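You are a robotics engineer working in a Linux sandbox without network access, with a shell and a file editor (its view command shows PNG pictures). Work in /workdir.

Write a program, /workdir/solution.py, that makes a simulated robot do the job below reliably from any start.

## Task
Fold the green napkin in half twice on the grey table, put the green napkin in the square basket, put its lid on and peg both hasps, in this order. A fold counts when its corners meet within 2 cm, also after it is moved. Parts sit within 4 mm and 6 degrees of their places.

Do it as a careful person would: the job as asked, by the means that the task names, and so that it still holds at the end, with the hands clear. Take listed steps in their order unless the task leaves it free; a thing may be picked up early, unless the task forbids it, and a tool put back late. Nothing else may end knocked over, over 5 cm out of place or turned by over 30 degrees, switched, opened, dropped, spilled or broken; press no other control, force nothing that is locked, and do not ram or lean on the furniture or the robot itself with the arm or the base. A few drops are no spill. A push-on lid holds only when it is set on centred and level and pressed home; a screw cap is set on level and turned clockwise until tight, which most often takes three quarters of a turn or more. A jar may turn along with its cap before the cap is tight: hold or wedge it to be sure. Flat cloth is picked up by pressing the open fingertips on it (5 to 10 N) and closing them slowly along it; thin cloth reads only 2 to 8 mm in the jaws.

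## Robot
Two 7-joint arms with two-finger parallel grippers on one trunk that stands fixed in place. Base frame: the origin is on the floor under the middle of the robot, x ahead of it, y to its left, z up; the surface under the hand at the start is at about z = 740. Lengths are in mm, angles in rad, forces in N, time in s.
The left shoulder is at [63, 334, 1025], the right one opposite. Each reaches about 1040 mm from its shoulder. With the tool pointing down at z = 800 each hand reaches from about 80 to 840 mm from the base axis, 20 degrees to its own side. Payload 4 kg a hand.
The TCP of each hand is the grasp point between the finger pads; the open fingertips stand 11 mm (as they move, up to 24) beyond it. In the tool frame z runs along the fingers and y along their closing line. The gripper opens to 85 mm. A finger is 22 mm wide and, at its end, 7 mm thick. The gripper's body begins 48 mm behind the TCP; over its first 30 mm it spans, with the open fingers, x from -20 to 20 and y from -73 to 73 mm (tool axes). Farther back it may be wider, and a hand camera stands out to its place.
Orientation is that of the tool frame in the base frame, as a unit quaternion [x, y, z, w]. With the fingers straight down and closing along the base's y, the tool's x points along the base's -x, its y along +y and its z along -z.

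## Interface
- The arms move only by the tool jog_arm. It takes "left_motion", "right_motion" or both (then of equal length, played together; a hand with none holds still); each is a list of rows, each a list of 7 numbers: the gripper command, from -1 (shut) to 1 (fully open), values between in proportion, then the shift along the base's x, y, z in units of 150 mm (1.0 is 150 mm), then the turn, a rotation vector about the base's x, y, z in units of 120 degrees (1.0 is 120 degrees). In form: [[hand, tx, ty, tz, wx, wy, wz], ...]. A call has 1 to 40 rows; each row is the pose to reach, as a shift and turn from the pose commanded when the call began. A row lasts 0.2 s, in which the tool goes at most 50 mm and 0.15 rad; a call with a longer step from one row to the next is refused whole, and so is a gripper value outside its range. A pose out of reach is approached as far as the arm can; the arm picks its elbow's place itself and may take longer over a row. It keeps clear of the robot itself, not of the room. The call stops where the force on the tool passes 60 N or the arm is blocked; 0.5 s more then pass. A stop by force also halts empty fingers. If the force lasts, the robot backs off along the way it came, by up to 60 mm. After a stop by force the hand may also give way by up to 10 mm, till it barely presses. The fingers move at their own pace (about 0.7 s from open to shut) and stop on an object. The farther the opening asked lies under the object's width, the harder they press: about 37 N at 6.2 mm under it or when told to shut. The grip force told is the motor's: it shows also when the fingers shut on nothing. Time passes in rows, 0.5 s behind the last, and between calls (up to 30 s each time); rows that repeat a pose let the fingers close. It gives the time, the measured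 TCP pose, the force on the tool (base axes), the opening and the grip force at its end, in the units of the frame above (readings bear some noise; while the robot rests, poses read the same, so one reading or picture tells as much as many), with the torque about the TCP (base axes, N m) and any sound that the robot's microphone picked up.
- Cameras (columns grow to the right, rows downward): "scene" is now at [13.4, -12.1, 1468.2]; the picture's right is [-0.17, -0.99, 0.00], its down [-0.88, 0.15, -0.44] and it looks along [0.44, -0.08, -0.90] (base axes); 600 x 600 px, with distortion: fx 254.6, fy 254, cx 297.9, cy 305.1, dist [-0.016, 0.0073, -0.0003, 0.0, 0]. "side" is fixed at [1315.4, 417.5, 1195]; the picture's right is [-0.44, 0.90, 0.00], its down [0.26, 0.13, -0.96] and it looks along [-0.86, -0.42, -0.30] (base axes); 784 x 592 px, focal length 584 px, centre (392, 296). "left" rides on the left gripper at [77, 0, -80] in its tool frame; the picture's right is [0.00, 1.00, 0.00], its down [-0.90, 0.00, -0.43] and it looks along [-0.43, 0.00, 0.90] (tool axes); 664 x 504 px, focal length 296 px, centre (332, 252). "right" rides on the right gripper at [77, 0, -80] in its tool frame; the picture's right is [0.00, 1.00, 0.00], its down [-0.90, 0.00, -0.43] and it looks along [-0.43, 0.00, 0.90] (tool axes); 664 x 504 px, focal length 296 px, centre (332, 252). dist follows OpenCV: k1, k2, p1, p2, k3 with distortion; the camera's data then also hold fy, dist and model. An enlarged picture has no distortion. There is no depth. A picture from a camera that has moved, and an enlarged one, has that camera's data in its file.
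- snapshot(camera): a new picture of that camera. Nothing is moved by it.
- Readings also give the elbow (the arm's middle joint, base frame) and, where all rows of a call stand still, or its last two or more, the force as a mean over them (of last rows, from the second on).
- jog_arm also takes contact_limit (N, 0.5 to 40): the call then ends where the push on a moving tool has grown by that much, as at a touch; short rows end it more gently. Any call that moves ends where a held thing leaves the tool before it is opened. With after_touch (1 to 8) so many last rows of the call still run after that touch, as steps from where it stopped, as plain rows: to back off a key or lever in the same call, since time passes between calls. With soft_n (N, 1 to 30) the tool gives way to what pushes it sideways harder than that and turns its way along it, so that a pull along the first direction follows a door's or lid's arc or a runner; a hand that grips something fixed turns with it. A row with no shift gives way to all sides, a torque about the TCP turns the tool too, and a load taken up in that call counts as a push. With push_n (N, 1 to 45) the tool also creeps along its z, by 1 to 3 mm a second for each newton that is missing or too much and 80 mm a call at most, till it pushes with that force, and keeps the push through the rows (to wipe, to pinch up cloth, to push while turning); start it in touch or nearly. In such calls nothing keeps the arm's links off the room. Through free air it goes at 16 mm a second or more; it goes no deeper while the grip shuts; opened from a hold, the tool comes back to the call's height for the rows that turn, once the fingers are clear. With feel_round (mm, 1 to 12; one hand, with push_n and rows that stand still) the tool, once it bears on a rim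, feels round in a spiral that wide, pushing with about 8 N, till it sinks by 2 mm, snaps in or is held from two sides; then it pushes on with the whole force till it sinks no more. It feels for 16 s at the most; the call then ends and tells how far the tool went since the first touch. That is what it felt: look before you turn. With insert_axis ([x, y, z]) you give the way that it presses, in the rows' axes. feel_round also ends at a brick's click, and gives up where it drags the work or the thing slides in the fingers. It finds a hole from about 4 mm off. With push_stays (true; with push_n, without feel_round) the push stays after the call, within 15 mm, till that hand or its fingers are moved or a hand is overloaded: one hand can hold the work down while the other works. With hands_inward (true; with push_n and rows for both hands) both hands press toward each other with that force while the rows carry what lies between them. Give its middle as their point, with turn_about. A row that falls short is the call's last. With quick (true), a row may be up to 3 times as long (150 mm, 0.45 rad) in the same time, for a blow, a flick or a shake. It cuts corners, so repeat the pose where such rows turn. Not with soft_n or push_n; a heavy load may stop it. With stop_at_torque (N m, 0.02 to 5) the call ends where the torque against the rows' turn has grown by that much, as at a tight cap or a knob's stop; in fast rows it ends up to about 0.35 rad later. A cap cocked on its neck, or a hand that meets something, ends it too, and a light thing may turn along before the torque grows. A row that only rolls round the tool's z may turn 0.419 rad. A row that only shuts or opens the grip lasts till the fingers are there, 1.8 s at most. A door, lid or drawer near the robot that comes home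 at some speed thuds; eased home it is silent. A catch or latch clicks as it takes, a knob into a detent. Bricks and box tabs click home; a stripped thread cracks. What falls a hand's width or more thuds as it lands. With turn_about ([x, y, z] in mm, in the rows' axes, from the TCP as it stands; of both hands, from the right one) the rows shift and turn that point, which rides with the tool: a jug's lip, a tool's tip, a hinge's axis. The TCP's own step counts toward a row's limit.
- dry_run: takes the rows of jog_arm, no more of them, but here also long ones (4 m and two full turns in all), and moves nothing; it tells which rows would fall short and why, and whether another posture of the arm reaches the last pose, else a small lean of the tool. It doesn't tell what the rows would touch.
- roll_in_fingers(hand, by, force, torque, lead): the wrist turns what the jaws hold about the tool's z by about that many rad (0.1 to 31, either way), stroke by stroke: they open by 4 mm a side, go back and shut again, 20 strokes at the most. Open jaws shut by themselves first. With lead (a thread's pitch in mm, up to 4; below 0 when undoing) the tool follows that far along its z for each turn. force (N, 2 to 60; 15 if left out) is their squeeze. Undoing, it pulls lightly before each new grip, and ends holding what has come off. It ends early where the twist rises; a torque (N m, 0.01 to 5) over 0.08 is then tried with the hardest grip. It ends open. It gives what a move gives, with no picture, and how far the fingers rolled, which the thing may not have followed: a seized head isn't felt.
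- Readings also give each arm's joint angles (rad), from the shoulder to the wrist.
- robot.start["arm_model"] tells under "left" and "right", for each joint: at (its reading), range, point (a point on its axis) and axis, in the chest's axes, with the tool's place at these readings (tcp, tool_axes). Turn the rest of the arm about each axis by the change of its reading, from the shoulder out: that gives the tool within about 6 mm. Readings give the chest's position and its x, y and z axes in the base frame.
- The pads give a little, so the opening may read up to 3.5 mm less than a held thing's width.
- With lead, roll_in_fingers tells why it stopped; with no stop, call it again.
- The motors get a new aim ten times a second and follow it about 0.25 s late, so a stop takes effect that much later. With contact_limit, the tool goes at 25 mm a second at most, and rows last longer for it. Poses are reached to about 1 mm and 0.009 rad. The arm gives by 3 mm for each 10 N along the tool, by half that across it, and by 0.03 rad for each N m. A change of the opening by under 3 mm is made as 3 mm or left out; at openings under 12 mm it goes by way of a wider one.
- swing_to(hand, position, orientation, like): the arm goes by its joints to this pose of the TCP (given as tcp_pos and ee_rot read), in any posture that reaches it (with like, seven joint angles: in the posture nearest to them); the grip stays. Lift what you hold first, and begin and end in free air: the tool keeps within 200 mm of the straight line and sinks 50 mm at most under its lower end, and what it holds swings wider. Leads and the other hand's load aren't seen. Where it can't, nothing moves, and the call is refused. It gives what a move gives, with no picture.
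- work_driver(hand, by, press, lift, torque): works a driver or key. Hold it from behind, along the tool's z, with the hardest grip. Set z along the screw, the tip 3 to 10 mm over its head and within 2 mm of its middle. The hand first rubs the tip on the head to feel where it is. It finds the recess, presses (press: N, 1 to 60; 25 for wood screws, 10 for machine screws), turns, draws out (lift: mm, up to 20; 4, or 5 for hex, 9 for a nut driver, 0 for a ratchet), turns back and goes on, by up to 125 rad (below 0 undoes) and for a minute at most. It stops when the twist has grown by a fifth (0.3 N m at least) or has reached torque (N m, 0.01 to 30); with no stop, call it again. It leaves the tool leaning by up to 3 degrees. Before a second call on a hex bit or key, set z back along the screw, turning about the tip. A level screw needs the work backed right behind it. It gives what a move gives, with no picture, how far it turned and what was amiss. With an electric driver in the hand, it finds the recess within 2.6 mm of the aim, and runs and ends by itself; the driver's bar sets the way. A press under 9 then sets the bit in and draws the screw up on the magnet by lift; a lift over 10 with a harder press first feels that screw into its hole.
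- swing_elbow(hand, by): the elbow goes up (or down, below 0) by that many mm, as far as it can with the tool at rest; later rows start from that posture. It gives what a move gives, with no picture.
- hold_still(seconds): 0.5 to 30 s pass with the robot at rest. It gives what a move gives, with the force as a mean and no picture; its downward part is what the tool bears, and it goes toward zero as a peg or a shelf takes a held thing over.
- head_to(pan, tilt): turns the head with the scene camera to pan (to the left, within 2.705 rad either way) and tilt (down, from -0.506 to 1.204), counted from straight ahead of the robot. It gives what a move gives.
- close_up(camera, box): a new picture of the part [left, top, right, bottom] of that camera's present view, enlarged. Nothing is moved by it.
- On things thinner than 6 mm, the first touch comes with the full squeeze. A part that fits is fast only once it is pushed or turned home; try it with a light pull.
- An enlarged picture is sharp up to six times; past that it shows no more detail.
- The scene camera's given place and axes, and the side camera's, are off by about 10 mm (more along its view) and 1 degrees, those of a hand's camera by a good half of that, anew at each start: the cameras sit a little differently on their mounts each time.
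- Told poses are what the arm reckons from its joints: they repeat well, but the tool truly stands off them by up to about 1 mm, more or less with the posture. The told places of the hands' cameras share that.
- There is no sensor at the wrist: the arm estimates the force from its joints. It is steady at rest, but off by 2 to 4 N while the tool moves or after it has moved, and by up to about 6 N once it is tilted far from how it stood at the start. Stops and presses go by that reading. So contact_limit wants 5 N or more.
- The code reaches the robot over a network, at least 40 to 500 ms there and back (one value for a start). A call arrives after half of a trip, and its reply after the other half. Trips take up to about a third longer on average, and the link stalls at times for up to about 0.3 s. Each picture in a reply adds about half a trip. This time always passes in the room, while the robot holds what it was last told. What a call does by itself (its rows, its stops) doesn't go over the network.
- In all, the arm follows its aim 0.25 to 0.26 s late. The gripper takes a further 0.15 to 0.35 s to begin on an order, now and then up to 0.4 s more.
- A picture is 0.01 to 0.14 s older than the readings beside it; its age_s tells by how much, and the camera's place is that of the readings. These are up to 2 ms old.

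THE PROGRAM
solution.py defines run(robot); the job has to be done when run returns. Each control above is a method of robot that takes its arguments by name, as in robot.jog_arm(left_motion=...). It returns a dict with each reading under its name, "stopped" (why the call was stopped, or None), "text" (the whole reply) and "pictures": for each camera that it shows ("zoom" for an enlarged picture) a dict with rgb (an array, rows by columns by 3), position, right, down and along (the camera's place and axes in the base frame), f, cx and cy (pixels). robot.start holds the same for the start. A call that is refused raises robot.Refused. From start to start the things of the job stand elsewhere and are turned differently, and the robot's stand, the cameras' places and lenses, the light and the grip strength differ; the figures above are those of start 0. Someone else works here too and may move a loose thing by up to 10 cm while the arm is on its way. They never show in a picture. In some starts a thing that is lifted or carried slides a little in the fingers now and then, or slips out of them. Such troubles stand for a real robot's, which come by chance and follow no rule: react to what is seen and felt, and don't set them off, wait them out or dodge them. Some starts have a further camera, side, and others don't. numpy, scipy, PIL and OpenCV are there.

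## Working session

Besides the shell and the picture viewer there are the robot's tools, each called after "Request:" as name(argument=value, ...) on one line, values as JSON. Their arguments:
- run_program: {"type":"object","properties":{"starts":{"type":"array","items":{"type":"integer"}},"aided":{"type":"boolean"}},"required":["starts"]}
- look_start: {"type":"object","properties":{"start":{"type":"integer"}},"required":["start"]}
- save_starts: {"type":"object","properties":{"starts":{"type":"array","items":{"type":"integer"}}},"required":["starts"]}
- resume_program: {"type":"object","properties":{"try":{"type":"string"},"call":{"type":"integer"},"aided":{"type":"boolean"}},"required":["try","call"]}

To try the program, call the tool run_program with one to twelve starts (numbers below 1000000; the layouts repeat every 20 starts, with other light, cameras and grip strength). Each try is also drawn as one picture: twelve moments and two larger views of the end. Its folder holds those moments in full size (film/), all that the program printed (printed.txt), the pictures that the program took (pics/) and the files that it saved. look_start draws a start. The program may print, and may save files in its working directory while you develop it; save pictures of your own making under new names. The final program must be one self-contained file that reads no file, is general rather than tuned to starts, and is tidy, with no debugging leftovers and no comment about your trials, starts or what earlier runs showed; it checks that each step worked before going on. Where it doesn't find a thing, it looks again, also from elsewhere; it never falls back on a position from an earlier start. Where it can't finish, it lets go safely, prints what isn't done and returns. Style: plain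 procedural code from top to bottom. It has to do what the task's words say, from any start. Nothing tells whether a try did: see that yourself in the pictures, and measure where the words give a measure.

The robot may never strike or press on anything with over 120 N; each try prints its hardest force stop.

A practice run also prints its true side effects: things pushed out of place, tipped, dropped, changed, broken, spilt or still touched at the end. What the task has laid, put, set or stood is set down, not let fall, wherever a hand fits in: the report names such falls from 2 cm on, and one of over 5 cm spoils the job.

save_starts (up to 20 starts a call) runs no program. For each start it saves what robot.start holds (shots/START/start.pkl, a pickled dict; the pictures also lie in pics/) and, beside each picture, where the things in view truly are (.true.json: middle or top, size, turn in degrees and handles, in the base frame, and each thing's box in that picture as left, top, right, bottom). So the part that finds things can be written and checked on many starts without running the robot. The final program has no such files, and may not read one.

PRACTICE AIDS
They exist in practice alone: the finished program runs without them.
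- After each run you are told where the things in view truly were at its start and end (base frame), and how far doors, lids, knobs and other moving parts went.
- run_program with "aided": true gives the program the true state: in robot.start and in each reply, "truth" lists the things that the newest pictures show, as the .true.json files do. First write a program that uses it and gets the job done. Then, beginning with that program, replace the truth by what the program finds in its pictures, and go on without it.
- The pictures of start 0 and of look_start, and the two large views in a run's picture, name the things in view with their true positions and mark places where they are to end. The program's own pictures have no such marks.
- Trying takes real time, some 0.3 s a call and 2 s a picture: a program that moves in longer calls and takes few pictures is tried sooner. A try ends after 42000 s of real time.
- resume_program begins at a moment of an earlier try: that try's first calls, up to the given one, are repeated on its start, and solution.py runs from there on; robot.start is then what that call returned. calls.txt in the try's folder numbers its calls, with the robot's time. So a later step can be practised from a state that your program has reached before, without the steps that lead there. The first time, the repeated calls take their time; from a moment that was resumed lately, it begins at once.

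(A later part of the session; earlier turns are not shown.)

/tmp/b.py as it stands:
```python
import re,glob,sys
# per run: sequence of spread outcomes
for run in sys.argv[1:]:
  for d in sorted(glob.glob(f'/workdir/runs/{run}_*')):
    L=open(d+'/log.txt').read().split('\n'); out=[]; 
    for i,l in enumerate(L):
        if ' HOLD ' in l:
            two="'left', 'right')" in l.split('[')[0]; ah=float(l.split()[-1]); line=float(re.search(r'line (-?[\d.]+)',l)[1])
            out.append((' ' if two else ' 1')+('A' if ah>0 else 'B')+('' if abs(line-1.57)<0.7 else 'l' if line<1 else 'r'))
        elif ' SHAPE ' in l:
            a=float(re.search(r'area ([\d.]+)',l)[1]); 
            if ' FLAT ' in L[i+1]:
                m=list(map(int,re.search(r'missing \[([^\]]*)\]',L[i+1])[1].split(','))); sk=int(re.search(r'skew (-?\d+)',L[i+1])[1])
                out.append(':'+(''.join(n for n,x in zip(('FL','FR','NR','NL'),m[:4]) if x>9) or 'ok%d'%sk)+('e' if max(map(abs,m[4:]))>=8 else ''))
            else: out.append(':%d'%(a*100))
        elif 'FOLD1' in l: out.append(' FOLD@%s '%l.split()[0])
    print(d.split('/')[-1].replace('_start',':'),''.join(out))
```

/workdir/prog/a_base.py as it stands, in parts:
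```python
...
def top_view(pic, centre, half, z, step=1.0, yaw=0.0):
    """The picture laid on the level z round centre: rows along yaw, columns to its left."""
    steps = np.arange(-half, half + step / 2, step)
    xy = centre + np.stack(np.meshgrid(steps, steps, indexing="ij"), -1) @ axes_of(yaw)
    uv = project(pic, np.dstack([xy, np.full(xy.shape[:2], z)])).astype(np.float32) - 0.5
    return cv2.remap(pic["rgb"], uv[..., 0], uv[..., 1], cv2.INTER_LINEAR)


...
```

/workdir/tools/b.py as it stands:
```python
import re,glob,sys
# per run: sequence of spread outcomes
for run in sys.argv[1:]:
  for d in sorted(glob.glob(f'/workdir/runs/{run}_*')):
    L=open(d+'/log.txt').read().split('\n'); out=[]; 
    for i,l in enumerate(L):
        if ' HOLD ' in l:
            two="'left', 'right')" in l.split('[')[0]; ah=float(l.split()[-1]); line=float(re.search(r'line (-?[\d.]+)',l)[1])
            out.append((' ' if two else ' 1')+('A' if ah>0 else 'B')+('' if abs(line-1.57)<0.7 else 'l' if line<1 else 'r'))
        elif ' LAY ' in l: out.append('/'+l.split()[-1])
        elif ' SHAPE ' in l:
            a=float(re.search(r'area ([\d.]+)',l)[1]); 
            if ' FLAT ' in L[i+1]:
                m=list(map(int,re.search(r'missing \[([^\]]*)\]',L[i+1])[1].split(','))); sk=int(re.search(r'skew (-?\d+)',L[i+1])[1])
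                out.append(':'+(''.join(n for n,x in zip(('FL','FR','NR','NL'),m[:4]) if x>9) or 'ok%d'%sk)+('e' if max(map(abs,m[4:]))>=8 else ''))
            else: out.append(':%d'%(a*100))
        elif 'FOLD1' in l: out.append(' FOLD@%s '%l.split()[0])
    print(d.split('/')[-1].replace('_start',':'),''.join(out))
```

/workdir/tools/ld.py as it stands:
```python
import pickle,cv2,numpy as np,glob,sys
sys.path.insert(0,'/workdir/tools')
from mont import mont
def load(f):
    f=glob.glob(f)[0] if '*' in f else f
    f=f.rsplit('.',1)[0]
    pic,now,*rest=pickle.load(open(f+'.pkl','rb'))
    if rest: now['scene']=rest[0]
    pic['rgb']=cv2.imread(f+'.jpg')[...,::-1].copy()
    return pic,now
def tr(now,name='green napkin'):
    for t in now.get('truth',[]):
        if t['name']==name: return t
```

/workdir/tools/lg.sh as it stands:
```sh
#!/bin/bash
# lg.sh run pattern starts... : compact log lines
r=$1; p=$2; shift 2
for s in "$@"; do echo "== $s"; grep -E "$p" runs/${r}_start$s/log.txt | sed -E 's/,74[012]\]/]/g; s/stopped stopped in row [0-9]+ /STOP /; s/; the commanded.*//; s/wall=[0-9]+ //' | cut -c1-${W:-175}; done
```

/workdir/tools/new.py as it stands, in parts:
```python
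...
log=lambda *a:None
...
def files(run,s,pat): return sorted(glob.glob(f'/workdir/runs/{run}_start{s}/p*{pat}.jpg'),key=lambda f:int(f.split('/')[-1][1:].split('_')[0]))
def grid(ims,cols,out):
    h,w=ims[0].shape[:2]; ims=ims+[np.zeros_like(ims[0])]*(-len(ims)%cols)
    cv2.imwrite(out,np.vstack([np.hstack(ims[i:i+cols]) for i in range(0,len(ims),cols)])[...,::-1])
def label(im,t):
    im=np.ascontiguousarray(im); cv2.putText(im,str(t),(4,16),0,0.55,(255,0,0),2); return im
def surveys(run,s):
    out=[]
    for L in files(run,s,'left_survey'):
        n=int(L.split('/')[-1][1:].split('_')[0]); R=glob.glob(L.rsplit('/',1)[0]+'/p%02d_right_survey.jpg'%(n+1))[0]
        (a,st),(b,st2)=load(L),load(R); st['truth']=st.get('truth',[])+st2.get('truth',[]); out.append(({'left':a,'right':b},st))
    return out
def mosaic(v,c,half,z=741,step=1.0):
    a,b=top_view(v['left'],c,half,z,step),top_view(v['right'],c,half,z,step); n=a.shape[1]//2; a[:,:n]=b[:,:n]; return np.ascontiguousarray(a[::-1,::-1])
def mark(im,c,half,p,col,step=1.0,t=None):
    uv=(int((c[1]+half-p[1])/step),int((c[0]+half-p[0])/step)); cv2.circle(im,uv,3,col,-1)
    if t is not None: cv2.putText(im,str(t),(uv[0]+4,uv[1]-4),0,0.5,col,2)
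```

View /workdir/v/a.jpg

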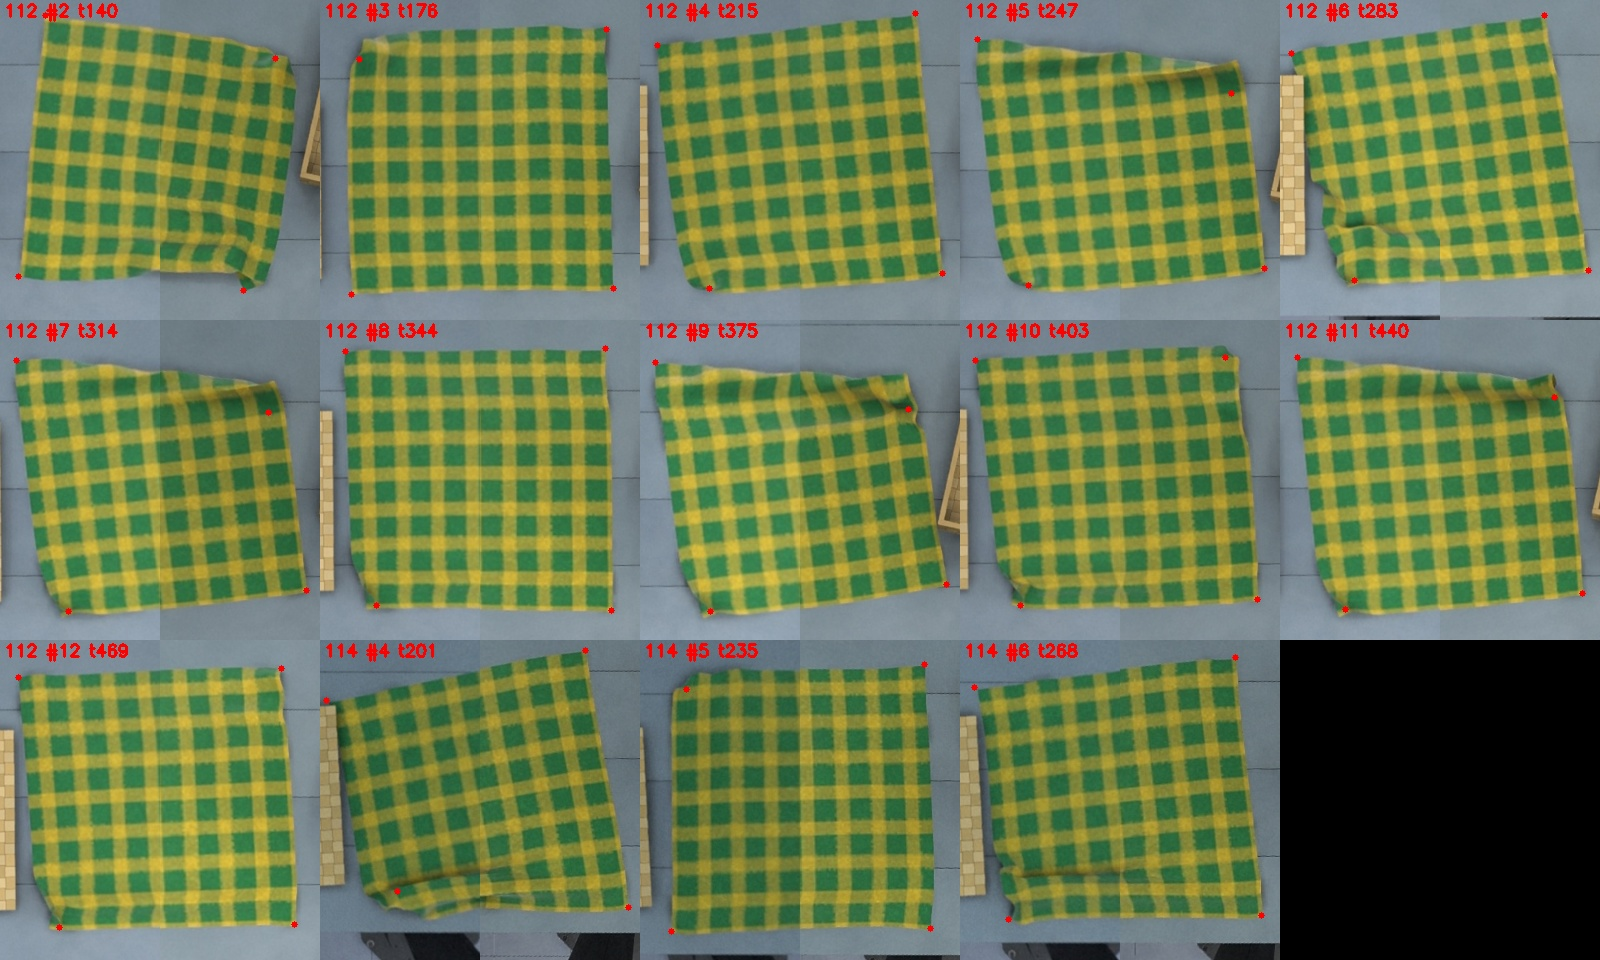

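```bash
cd /workdir; W=230 tools/lg.sh 072 "SCOOP|HAULED|INSIDE|SLID|PACKET|LOCATE basket" 113 107 | grep -v "^  [0-9][0-9] \|^ 1[0-9][0-9] "; cat > /tmp/p.py <<'EOF'
exec(open('/workdir/tools/new.py').read())
ims=[]
for s,t0,t1 in ((113,286,322),(107,220,244),(103,319,346),(111,311,344)):
    for f in files('072',s,'right_look_down'):
        p,st=load(f)
        if t0<st['t']<t1:
            T=[t for t in st['truth'] if t['name']=='green napkin']; B=[t for t in st['truth'] if t['name']=='plaited basket']
            c=np.array(B[0]['centre'][:2]); im=np.ascontiguousarray(top_view(p,c,150,750,0.75)[::-1,::-1])
            for q in T[0]['own_corners']: mark(im,c,150,q,(255,0,0),0.75)
            ims.append(label(im,'%d t%.0f'%(s,st['t'])))
grid(ims,4,'/workdir/v/a.jpg'); print(len(ims))
EOF
python /tmp/p.py
```

```text
== 113
 271 LOCATE basket 800.0 [583.4,-286.3] -6.9 side 239.1 seen 1.00 T [584,-287,770] -7/0
 275 PACKET share 1.01 contrast 0.12 top [699,233] lie 0.03 tip -4 beyond [4,8] MEET 16/15 D[693,240] CBA [0,4,0] [3,-3,2] [11,-6,5]
 286 SCOOP 30 r [549.5,84.7,766.8] F[-5,-1,8] w5.1 g6 q7 -1.5
 296 HAULED r [574.6,-364.7,790.8] F[-3,-1,0] w5.1 g5 q7 -0.5
 302 LOCATE basket 800.0 [583.0,-289.2] -6.9 side 239.1 seen 1.00 T [584,-289,770] -7/0
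 302 INSIDE room -6 lie 0.52 [24,-10] MEET 25/25 D[644,-208,747] CBA [14,20,-1] [15,18,0] [17,18,5]
 308 SLID r [584.6,-289.8,758.7] F[0,-1,5] w85.1 g0 q7 -0.3
 313 LOCATE basket 800.0 [583.3,-288.9] -6.9 side 239.1 seen 1.00 T [584,-289,770] -7/0
 313 INSIDE room 2 lie 0.25 [11,-6] MEET 25/25 D[653,-217,747] CBA [15,20,-1] [16,18,0] [17,16,5]
 318 SLID r [584.8,-289.1,758.7] F[0,-2,5] w85.1 g1 q7 -0.1
 321 LOCATE basket 800.0 [582.9,-288.8] -6.9 side 238.6 seen 1.00 T [584,-289,770] -7/0
 321 INSIDE room 27 lie 0.01 [0,0] MEET 26/25 D[659,-227,747] CBA [15,21,-1] [16,19,0] [18,17,5]
 321 PACKET share 1.01 contrast 0.13 top [678,-214] lie -0.11 tip 1 beyond [3,6] MEET 26/25 D[659,-227,747] CBA [15,21,-1] [16,19,0] [18,17,5]
 351 LOCATE basket 800.0 [583.1,-288.8] -6.9 side 239.0 seen 1.00 T [584,-289,770] -7/0
== 107
 202 LOCATE basket 800.0 [497.2,-364.7] 88.1 side 238.5 seen 1.00 T [498,-365,770] 88/0
 209 PACKET share 1.01 contrast 0.12 top [624,176] lie 0.02 tip -2 beyond [5,10] MEET 16/15 D[621,180] CBA [0,8,1] [-2,-5,2] [9,-4,5]
 220 SCOOP 30 r [473.7,28.2,766.4] F[0,-1,8] w2.5 g20 q7 -1.5
 229 HAULED r [494.2,-443.4,790.9] F[1,0,1] w2.5 g20 q7 -0.4
 233 LOCATE basket 800.0 [497.5,-367.6] 88.2 side 238.5 seen 1.00 T [498,-367,770] 88/0
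 233 INSIDE room 4 lie 0.94 [-18,12] MEET 9/9 D[441,-254,752] CBA [-4,6,3] [-9,2,1] [-5,1,2]
 239 SLID r [498.7,-368.3,758.4] F[0,2,5] w85.6 g1 q7 -0.3
 242 LOCATE basket 800.0 [497.1,-367.5] 88.2 side 238.5 seen 1.00 T [498,-367,770] 88/0
 242 INSIDE room 17 lie 0.10 [-3,-1] MEET 8/7 D[556,-273,747] CBA [-3,6,2] [-4,2,3] [1,0,5]
 242 PACKET share 0.80 contrast 0.12 top [558,-278] lie 0.07 tip -0 beyond [6,10] MEET 8/7 D[556,-273,747] CBA [-3,6,2] [-4,2,3] [1,0,5]
 245 LOCATE basket 800.0 [497.2,-367.6] 88.2 side 238.6 seen 1.00 T [498,-367,770] 88/0
 279 LOCATE basket 800.0 [496.9,-367.4] 88.2 side 238.5 seen 1.00 T [498,-367,770] 88/0
10
```

View /workdir/v/a.jpg

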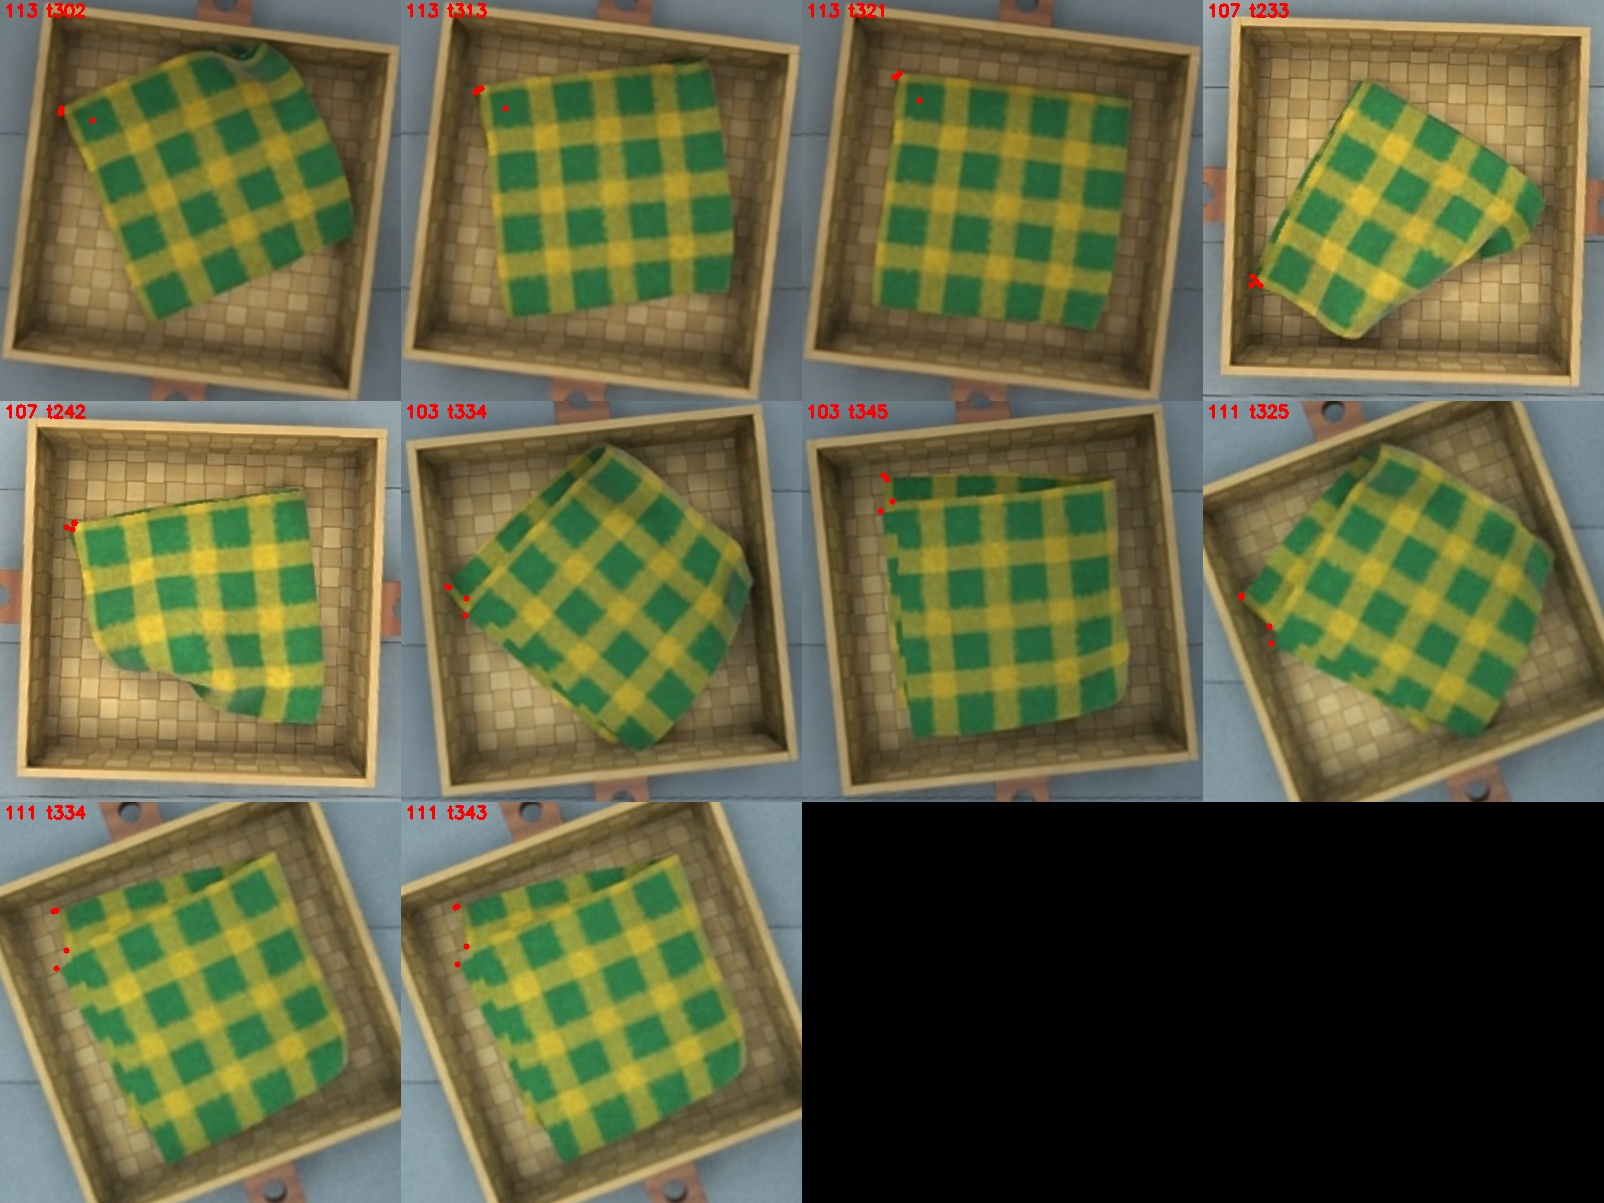

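```bash
cd /workdir; cat > /tmp/p.py <<'EOF'
exec(open('/workdir/tools/new.py').read())
import re
ims=[]
for run,ss in (('072',(103,111,102,105,107,113,114,116,119)),('071',(4,24,1,9))):
  for s in ss:
    L=[l for l in open(f'/workdir/runs/{run}_start{s}/log.txt') if 'SCOOP' in l]
    for l in L:
        t=float(l.split()[0]); v,st=[x for x in surveys(run,s) if x[1]['t']<t][-1]
        tip=np.array(eval(re.search(r'r (\[[^\]]*\])',l)[1]))[:2]
        im=np.ascontiguousarray(top_view(v['right'],tip,60,745,0.38)[::-1,::-1]); mark(im,tip,60,tip,(255,0,0),0.38)
        ims.append(label(im,'%d d%s %s'%(s,l.split()[2],re.search(r'w[\d.]+ g\d+',l)[0])))
grid(ims,5,'/workdir/v/a.jpg'); print(len(ims))
EOF
python /tmp/p.py; grep -n "" runs/072_start113/calls.txt | sed -n 140,175p | cut -c1-150
```

```text
15
140:140 308.5 s jog_arm
141:141 310.6 s jog_arm
142:142 312.6 s jog_arm
143:143 312.8 s snapshot
144:144 315.6 s jog_arm
145:145 317.9 s jog_arm
146:146 319.2 s jog_arm
147:147 321.1 s jog_arm
148:148 321.4 s snapshot
149:149 322.9 s jog_arm
150:150 324.6 s jog_arm
151:151 324.8 s snapshot
152:152 326.5 s jog_arm
153:153 326.7 s snapshot
154:154 328.9 s jog_arm
155:155 333.8 s jog_arm
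156:156 336.8 s jog_arm
157:157 339.9 s jog_arm
158:158 342.1 s jog_arm
159:159 344.7 s jog_arm
160:160 346.5 s jog_arm
161:161 346.7 s snapshot
162:162 350.2 s jog_arm
163:163 351.3 s jog_arm
164:164 351.6 s snapshot
165:165 355.1 s jog_arm
166:166 355.3 s snapshot
167:167 358.0 s jog_arm
168:168 358.2 s snapshot
169:169 360.0 s jog_arm
170:170 364.9 s jog_arm
171:171 367.2 s jog_arm
172:172 370.1 s jog_arm
173:173 372.2 s jog_arm
174:174 374.1 s jog_arm
175:175 376.0 s jog_arm
```

View /workdir/v/a.jpg

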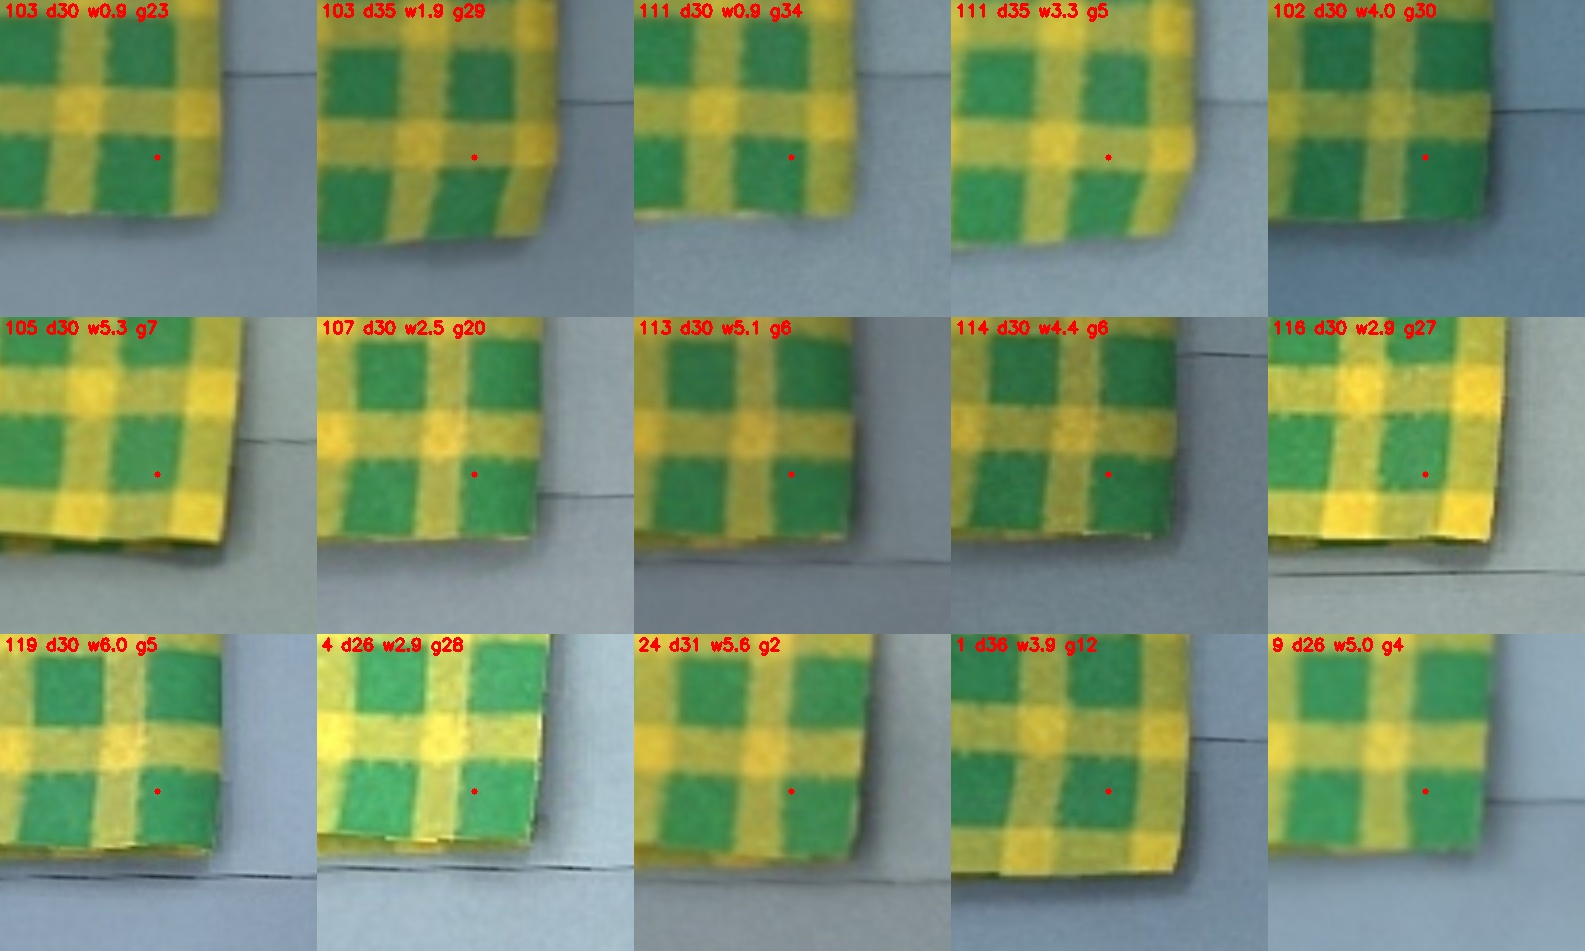

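```bash
cd /workdir; cat > tools/pat.py <<'EOF'
import re,glob,sys
rows=[]
for run in sys.argv[1:]:
  for d in sorted(glob.glob(f'/workdir/runs/{run}_*')):
    cur=None
    for l in open(d+'/log.txt'):
        if ' FLAT ' in l: flat=l
        elif 'FOLD1' in l:
            p=eval(flat.split()[-1]); cur=[d.split('/')[-1].replace('_start',':'),p,int(re.search(r'skew (-?\d+)',flat)[1]),[]]; rows.append(cur)
        elif 'PACKET' in l and cur and 'MEET' in l:
            cur[3].append('%s%s %s'%(re.search(r'MEET (\d+)',l)[1],'' if float(re.search(r'share ([\d.]+)',l)[1])>.9 else '!',l.split('CBA ')[1].strip().replace(' ','')))
        elif 'SCOOP' in l and cur: cur[3].append('S%s:%s'%(l.split()[2],re.search(r'w([\d.]+ g\d+)',l)[1]))
for r in sorted(rows,key=lambda r:(r[1][0]*r[1][1],r[1][0])): print(r[0],r[1],'sk',r[2],' | '.join(r[3]))
EOF
python tools/pat.py 070 071 072
python - <<'EOF'
import re,glob,collections,numpy as np
D=collections.defaultdict(list); E=collections.Counter(); N=collections.Counter()
for f in glob.glob('/workdir/runs/0[67][0-9]_*/log.txt'):
    for l in open(f):
        if ' FLAT missing' in l and 'skew' in l:
            try: p=tuple(eval(l.split()[-1]))
            except: continue
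            m=eval(re.search(r'missing (\[[^\]]*\])',l)[1])
            if max(map(abs,m[4:]))>=8: continue
            k=p[0]*p[1]>0; D[k].append(int(re.search(r'skew (-?\d+)',l)[1])); N[k]+=1
            for n,x in zip(('FL','FR','NR','NL'),m[:4]):
                if x>9: E[k,n]+=1
for k in D: print(k,len(D[k]),np.mean(D[k]),np.std(D[k]),{n:E[k,n] for n in ('FL','FR','NR','NL')})
EOF
```

```text
070:1 [-15, 15] sk -4 22 [4,-1,0][5,4,1][11,-17,1] | Swall=2062:3.3 g7 | 17 [0,1,1][-3,3,1][2,-13,1]
071:15 [-15, 15] sk 0 19 [2,4,1][-2,4,2][11,-8,8] | S26:3.9 g8 | 13 [2,4,1][-7,3,2][-2,-2,11]
072:106 [-15, 15] sk -1 23 [2,-1,0][2,5,0][12,-16,0]
072:103 [15, -15] sk 1 18 [6,2,1][1,4,3][13,-9,2] | S30:0.9 g23 | 17 [5,3,1][0,5,3][10,-9,3] | S35:1.9 g29 | 28 [3,3,0][-24,7,6][-16,-3,4]
072:111 [15, -15] sk -2 17 [-1,-3,1][-5,4,0][6,-8,4] | S30:0.9 g34 | 17 [-1,-3,1][-5,4,0][6,-8,4] | S35:3.3 g5 | 44 [1,-1,1][-40,15,3][-30,3,7]
070:24 [-15, -15] sk 6 12 [1,3,2][-4,4,3][8,5,4] | 10 [1,3,2][-4,4,3][6,4,3] | Swall=2054:3.2 g25 | 24 [-9,1,1][-23,7,3][-21,8,5]
070:8 [-15, -15] sk 12 13 [2,3,1][-2,1,2][10,-3,1] | Swall=1538:4.0 g14 | 15 [-4,3,2][-14,6,2][-11,1,5]
071:1 [-15, -15] sk 11 21 [6,2,1][1,-5,4][16,-12,5] | S36:3.9 g12 | 8 [1,2,1][-5,0,5][1,-1,6]
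071:10 [-15, -15] sk 6 20 [2,1,3][4,-4,3][17,-10,2] | S26:4.9 g6 | 6 [-4,1,4][-2,0,5][1,-2,5]
072:105 [-15, -15] sk -2 12 [1,2,1][0,-2,2][6,-9,1] | S30:5.3 g7 | 10 [-3,-1,1][-8,2,1][-9,-4,2]
072:106 [-15, -15] sk -2 17 [1,10,1][-5,3,14][-11,8,11]
072:116 [-15, -15] sk 4 15 [1,0,1][-2,-5,2][8,-10,8] | S30:2.9 g27 | 16 [-3,1,2][-8,2,3][-8,-3,13]
070:0 [15, 15] sk 3 11 [4,5,1][-1,5,2][9,2,5] | Swall=1349:2.8 g37 | 30 [-12,5,-3][-27,12,-4][-20,7,-1]
070:10 [15, 15] sk 6 13 [-5,2,0][-8,1,2][4,-1,7] | Swall=1986:3.5 g14 | 23 [-10,1,0][-22,4,3][-15,-17,6]
070:11 [15, 15] sk 7 20 [6,7,1][7,4,1][19,3,7] | 20 [7,8,1][8,4,1][18,3,7] | Swall=2724:3.2 g25 | 15 [-3,3,4][-12,7,4][-11,2,8]
070:15 [15, 15] sk 3 11 [0,5,1][-3,1,2][8,0,4] | 11 [1,4,2][-2,1,2][9,-1,4] | Swall=2083:2.7 g34 | 24 [-3,2,-1][-22,6,-6][-20,3,0]
070:17 [15, 15] sk 1 17 [1,3,1][4,0,1][16,-4,4] | 17 [1,3,1][4,0,1][16,-3,4] | Swall=2144:2.7 g41 | 16 [-3,2,0][-14,7,6][-10,3,7]
070:4 [15, 15] sk 3 15 [3,3,1][4,-2,2][14,-3,5] | Swall=1363:3.2 g28 | 21 [-16,9,-7][-19,7,-5][-18,5,-2]
070:49 [15, 15] sk 5 15 [6,6,1][3,4,2][14,-1,4] | Swall=1299:4.4 g8 | 10 [-1,4,2][-8,6,3][-8,1,3]
070:9 [15, 15] sk 3 13 [-2,5,0][-1,8,1][10,6,4] | 12 [-1,5,0][-1,8,1][9,6,4] | Swall=1856:3.2 g26 | 40 [-27,22,-9][-29,26,-8][-26,21,-5]
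071:17 [15, 15] sk 2 12 [1,2,1][-1,-5,2][9,-7,2] | S31:3.4 g15 | 6 [1,4,2][-4,4,2][-1,3,3]
071:24 [15, 15] sk 2 17 [-2,4,1][2,1,1][12,-4,5] | S31:5.6 g2 | 10 [-4,6,1][-2,6,2][-1,-2,6]
071:4 [15, 15] sk 6 13 [2,6,1][2,4,2][12,0,5] | S26:2.9 g28 | 8 [-1,5,2][-1,7,3][0,2,6]
071:64 [15, 15] sk 1 14 [0,4,2][2,1,2][13,0,5] | S36:2.7 g41 | 10 [-2,4,1][-5,9,1][-4,7,4]
071:8 [15, 15] sk 8 16 [-4,2,0][-3,-6,2][8,-8,5] | S31:4.4 g9 | 10 [-6,3,0][-5,1,2][0,-1,6]
071:9 [15, 15] sk 7 15 [-4,4,1][-2,3,1][11,3,2] | S26:5.0 g4 | 8 [-4,3,1][-6,4,1][1,2,2]
072:102 [15, 15] sk 14 10 [2,8,0][-1,1,2][9,1,3] | S30:4.0 g30 | 7 [1,3,2][-2,2,3][1,-3,5]
072:107 [15, 15] sk 7 16 [0,8,1][-2,-5,2][9,-4,5] | S30:2.5 g20 | 8! [-3,6,2][-4,2,3][1,0,5]
072:113 [15, 15] sk -4 16 [0,4,0][3,-3,2][11,-6,5] | S30:5.1 g6 | 26 [15,21,-1][16,19,0][18,17,5]
072:114 [15, 15] sk 5 18 [-1,5,2][4,-7,1][11,-8,1] | S30:4.4 g6 | 12 [1,-1,0][6,-5,-1][5,-11,-2]
072:119 [15, 15] sk 8 10 [-3,4,1][-4,-2,2][2,-4,4] | S30:6.0 g5 | 12 [-4,-2,-1][-7,-3,2][-7,-9,5]
True 103 4.728155339805825 4.727926072470183 {'FL': 0, 'FR': 13, 'NR': 3, 'NL': 30}
False 58 -3.689655172413793 4.492165196979737 {'FL': 21, 'FR': 0, 'NR': 2, 'NL': 4}
```

```bash
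cd /workdir; W=190 tools/lg.sh 072 "HOLD|SHAPE|PINCH|laid|swept" 112 | sed -n 22,62p; python tools/b.py 065 070 | grep -E ":(12|32|16|11|18|46|66|86|26|6) "
```

```text
 215 SHAPE area 0.98 [-17,3,4,-4] stray 2 T [[402,-35],[753,1],[710,350,746],[381,279]] top14
 215 HOLD ('left', 'right') [679,169] span 317 line 1.59 {'right'} 1.0
 227 PINCH l [675.4,328.6,766.9] F[0,1,0] w2.1 g44 q7 -1.9 | r [682.3,10.9,765.5] F[0,3,3] w2.1 g44 q7 -1.9
 240 laid l [643.7,312.6,767.9] F[-1,0,0] w2.1 g44 q7 -1.9 | r [643.2,-15.7,768.1] F[0,0,-2] w2.1 g44 q7 -1.8
 243 swept l [713.4,313.1,762.7] F[-3,1,9] w50.4 g2 q7 -1.8 | r [712.0,-15.3,762.4] F[-3,1,10] w51.3 g3 q7 -1.9
 247 SHAPE area 0.88 [0,20,-98,2] stray 17 T [[432,-60,743],[669,-16],[742,327],[409,258]] top30
 247 HOLD ('left', 'right') [454,120] span 301 line 1.61 {'right'} -1.0
 263 PINCH l [448.4,271.4,770.8] F[-1,0,0] w2.3 g13 q7 -2.2 | r [458.2,-31.0,767.9] F[1,1,0] w2.1 g44 q7 -1.7
 275 laid l [494.2,300.1,768.9] F[-2,0,4] w2.3 g13 q7 -2.1 | r [494.7,-3.4,769.1] F[0,1,0] w2.1 g44 q7 -1.9
 279 swept l [426.9,299.9,762.5] F[3,-1,8] w50.8 g2 q7 -2.2 | r [427.5,-2.7,762.1] F[2,1,8] w49.7 g1 q7 -1.9
 283 SHAPE area 0.92 [-33,-8,-2,-12] stray 7 T [[392,-21,743],[736,38],[685,380],[378,295,749]] top19
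 283 HOLD ('left', 'right') [660,185] span 282 line 1.59 {'right'} 1.0
 295 PINCH l [657.4,327.4,767.2] F[-2,0,0] w2.1 g44 q7 -1.9 | r [663.2,43.1,765.7] F[0,1,3] w2.1 g44 q7 -2.0
 307 laid l [643.3,296.5,769.1] F[0,-2,-1] w2.1 g44 q7 -1.9 | r [643.2,-0.1,768.0] F[0,2,-1] w2.1 g43 q7 -1.9
 310 swept l [713.4,297.5,762.6] F[-3,-1,8] w50.8 g2 q7 -1.8 | r [711.8,0.7,762.4] F[-2,2,9] w50.8 g3 q7 -2.0
 314 SHAPE area 0.90 [4,11,-72,1] stray 5 T [[428,-51],[668,1],[738,341],[400,271,751]] top29
 314 HOLD ('left', 'right') [446,121] span 312 line 1.66 {'right'} -1.0
 325 PINCH l [431.7,277.1,772.1] F[0,-1,1] w2.1 g43 q7 -2.2 | r [459.5,-35.3,768.7] F[-1,1,-1] w1.6 g44 q7 -1.8
 336 laid l [493.9,306.9,770.5] F[-3,-1,7] w2.1 g44 q7 -2.0 | r [494.1,-10.3,767.8] F[0,2,0] w1.6 g44 q7 -1.9
 339 swept l [424.5,307.2,762.9] F[2,0,6] w51.3 g1 q7 -2.1 | r [427.1,-9.7,761.9] F[2,2,6] w50.8 g2 q7 -2.0
 344 SHAPE area 0.97 [-11,3,-2,-3] stray 4 T [[386,-14,745],[739,-5],[735,346],[393,304,749]] top17
 344 HOLD ('left', 'right') [690,169] span 315 line 1.52 {'right'} 1.0
 355 PINCH l [697.3,327.0,767.1] F[0,0,0] w2.1 g44 q7 -1.8 | r [681.9,11.2,765.6] F[1,2,2] w2.1 g43 q7 -2.0
 367 laid l [642.8,311.8,768.2] F[0,-2,-1] w2.1 g44 q7 -1.9 | r [642.8,-14.8,769.2] F[0,4,1] w2.1 g42 q7 -1.9
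 370 swept l [713.4,312.1,762.9] F[-3,-2,8] w50.8 g2 q7 -1.8 | r [711.4,-14.7,763.0] F[-1,2,7] w51.3 g3 q7 -2.0
 375 SHAPE area 0.87 [-2,0,-80,-2] stray 10 T [[450,-80,744],[686,-29],[749,313],[414,239,752]] top31
 375 HOLD ('left', 'right') [461,106] span 282 line 1.69 {'right'} -1.0
 386 PINCH l [443.8,247.2,770.5] F[0,1,-1] w2.1 g42 q7 -2.3 | r [477.2,-33.4,768.2] F[0,0,-1] w2.1 g44 q7 -1.9
 397 laid l [494.1,289.5,769.4] F[-2,0,3] w2.1 g41 q7 -2.0 | r [494.7,8.3,767.8] F[0,0,-2] w2.1 g44 q7 -2.0
 400 swept l [426.6,289.1,762.7] F[2,-1,7] w51.3 g2 q7 -2.1 | r [428.3,10.0,761.8] F[2,1,8] w50.8 g2 q7 -2.1
 403 SHAPE area 0.95 [-14,-2,-5,-4] stray 4 T [[399,-30,743],[725,14],[722,351],[390,290,743]] top21
 403 HOLD ('left', 'right') [688,167] span 318 line 1.54 {'right'} 1.0
 421 PINCH l [693.1,326.3,766.8] F[0,0,0] w2.1 g44 q7 -1.7 | r [685.1,8.1,765.8] F[1,0,3] w2.1 g44 q7 -2.0
 434 laid l [642.8,311.5,768.1] F[-1,0,0] w2.1 g44 q7 -1.8 | r [643.5,-15.3,766.4] F[0,2,-1] w2.1 g44 q7 -1.9
 437 swept l [713.3,311.9,762.8] F[-2,-1,6] w50.8 g2 q7 -1.7 | r [713.3,-15.2,762.1] F[-2,-1,8] w50.8 g2 q7 -2.0
 440 SHAPE area 0.90 [2,12,-73,1] stray 6 T [[423,-56,745],[687,-17,747],[741,330],[401,264,752]] top33
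 440 HOLD ('left', 'right') [444,117] span 308 line 1.64 {'right'} -1.0
 451 PINCH l [432.5,270.7,771.3] F[-1,0,1] w2.1 g44 q7 -2.1 | r [455.4,-36.3,767.7] F[0,0,-1] w2.1 g44 q7 -1.9
 462 laid l [493.8,302.8,769.7] F[-2,0,4] w2.1 g44 q7 -1.9 | r [495.8,-4.9,767.2] F[1,1,1] w2.1 g44 q7 -2.0
 466 swept l [425.7,302.3,762.8] F[0,-2,8] w49.9 g1 q7 -1.9 | r [428.6,-4.1,762.1] F[2,0,9] w49.9 g2 q7 -2.1
 469 SHAPE area 0.96 [-12,2,-6,-2] stray 6 T [[393,-16,743],[738,2],[727,357],[389,302,745]] top20
065:0 :28 A:78 Bl:NL A:94 Br:FL Bl:ok4:ok5 FOLD@245 :44 Bl:37 Bl:46 Ar:94 Br:87 A:95 Bl:95 Bl
065:11 :21 A:53 Bl:71 Br:FLNL Bl:NL A:96 Br:FL Bl:NL A:96 Br:FL Bl:96 A:96 Br:FL Bl:97 A:ok1:ok1 FOLD@553 
065:12 :25 A:71 Br:85 Bl:FL Bl:NL A:91 B:FR Br:90 Bl:FR Br:95 A:ok-5:ok-5 Br:82 Bl:FL Bl
065:17 :24 A:63 B:ok-15 Br:FR Br:86 A:ok-5:ok-6 FOLD@265 :53 Bl:94 A:FL Bl:ok5:ok5 FOLD@500 
065:24 :35 A:79 Bl:95 A:ok4 FOLD@226 :26 Al:55 Bl:75 Br:75 Bl:75 A:FL Bl:97 Br
065:49 :32 A:80 Bl:ok17 FOLD@156 :30 Br:75 A:ok-6 Br:ok6 FOLD@396 
065:64 :35 A:81 Bl:92 A:ok7 FOLD@194 :26 Bl:73 Br:91 A:ok0 FOLD@412  1A:27 Bl:28 A:56 B
065:8 :32 A:90 B:ok0 FOLD@157 :45 Bl:91 A:ok-1 FOLD@350 :42 Bl:ok-7 Br:ok12 FOLD@550 
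065:9 :32 A:75 Bl:NL A:95 B:NL A:ok-2:ok-2 FOLD@244 :43 Bl:NL A:ok-8:ok-8 Br:83 A:ok-9 FOLD@507 
070:1 :26 A/1:78 B/0:ok-12 Br/0:FR Br/1:NR A/0:ok-4:ok-4 FOLD@273 
070:10 :28 A/1:86 Bl/0:88 A/0:95 B/1:NR A/0:ok6:ok6 FOLD@259 
070:11 :21 A/0:66 Br:66 B/0:91 Br/0:95 Bl/1:89 Br/1:93 Bl/0:FL Bl/0:ok7:ok7 FOLD@344 
070:12 :25 A/1:73 Bl/0:NL A/0:90 B/0:93 A/1:82 B/1:77 A/1:87 B/0
070:24 :35 A/1:86 Br/1:94 A/1:81 B/0:ok6 FOLD@264 
070:4 :35 A/1:81 Bl/1:86 A/0:ok3 FOLD@182 
070:8 :32 A/1:88 B/0:ok-6 Br/1:ok12 FOLD@198 
```

```bash
cd /workdir; cat > /tmp/p.py <<'EOF'
exec(open('/workdir/tools/new.py').read())
ims=[]
for run in ('072','071'):
  for d in sorted(glob.glob(f'/workdir/runs/{run}_*')):
    s=int(d.split('start')[1]); v,st=surveys(run,s)[0]
    p,st,sc=pickle.load(open(files(run,s,'left_survey')[0][:-4]+'.pkl','rb'))
    c=np.array([sc['near'],sc['lane']]); im=mosaic(v,c,130,740,1.0); mark(im,c,130,c,(255,0,0))
    ims.append(label(im,'%d near %.0f'%(s,sc['near'])))
grid(ims,6,'/workdir/v/a.jpg'); print(len(ims))
EOF
python /tmp/p.py
```

```text
24
```

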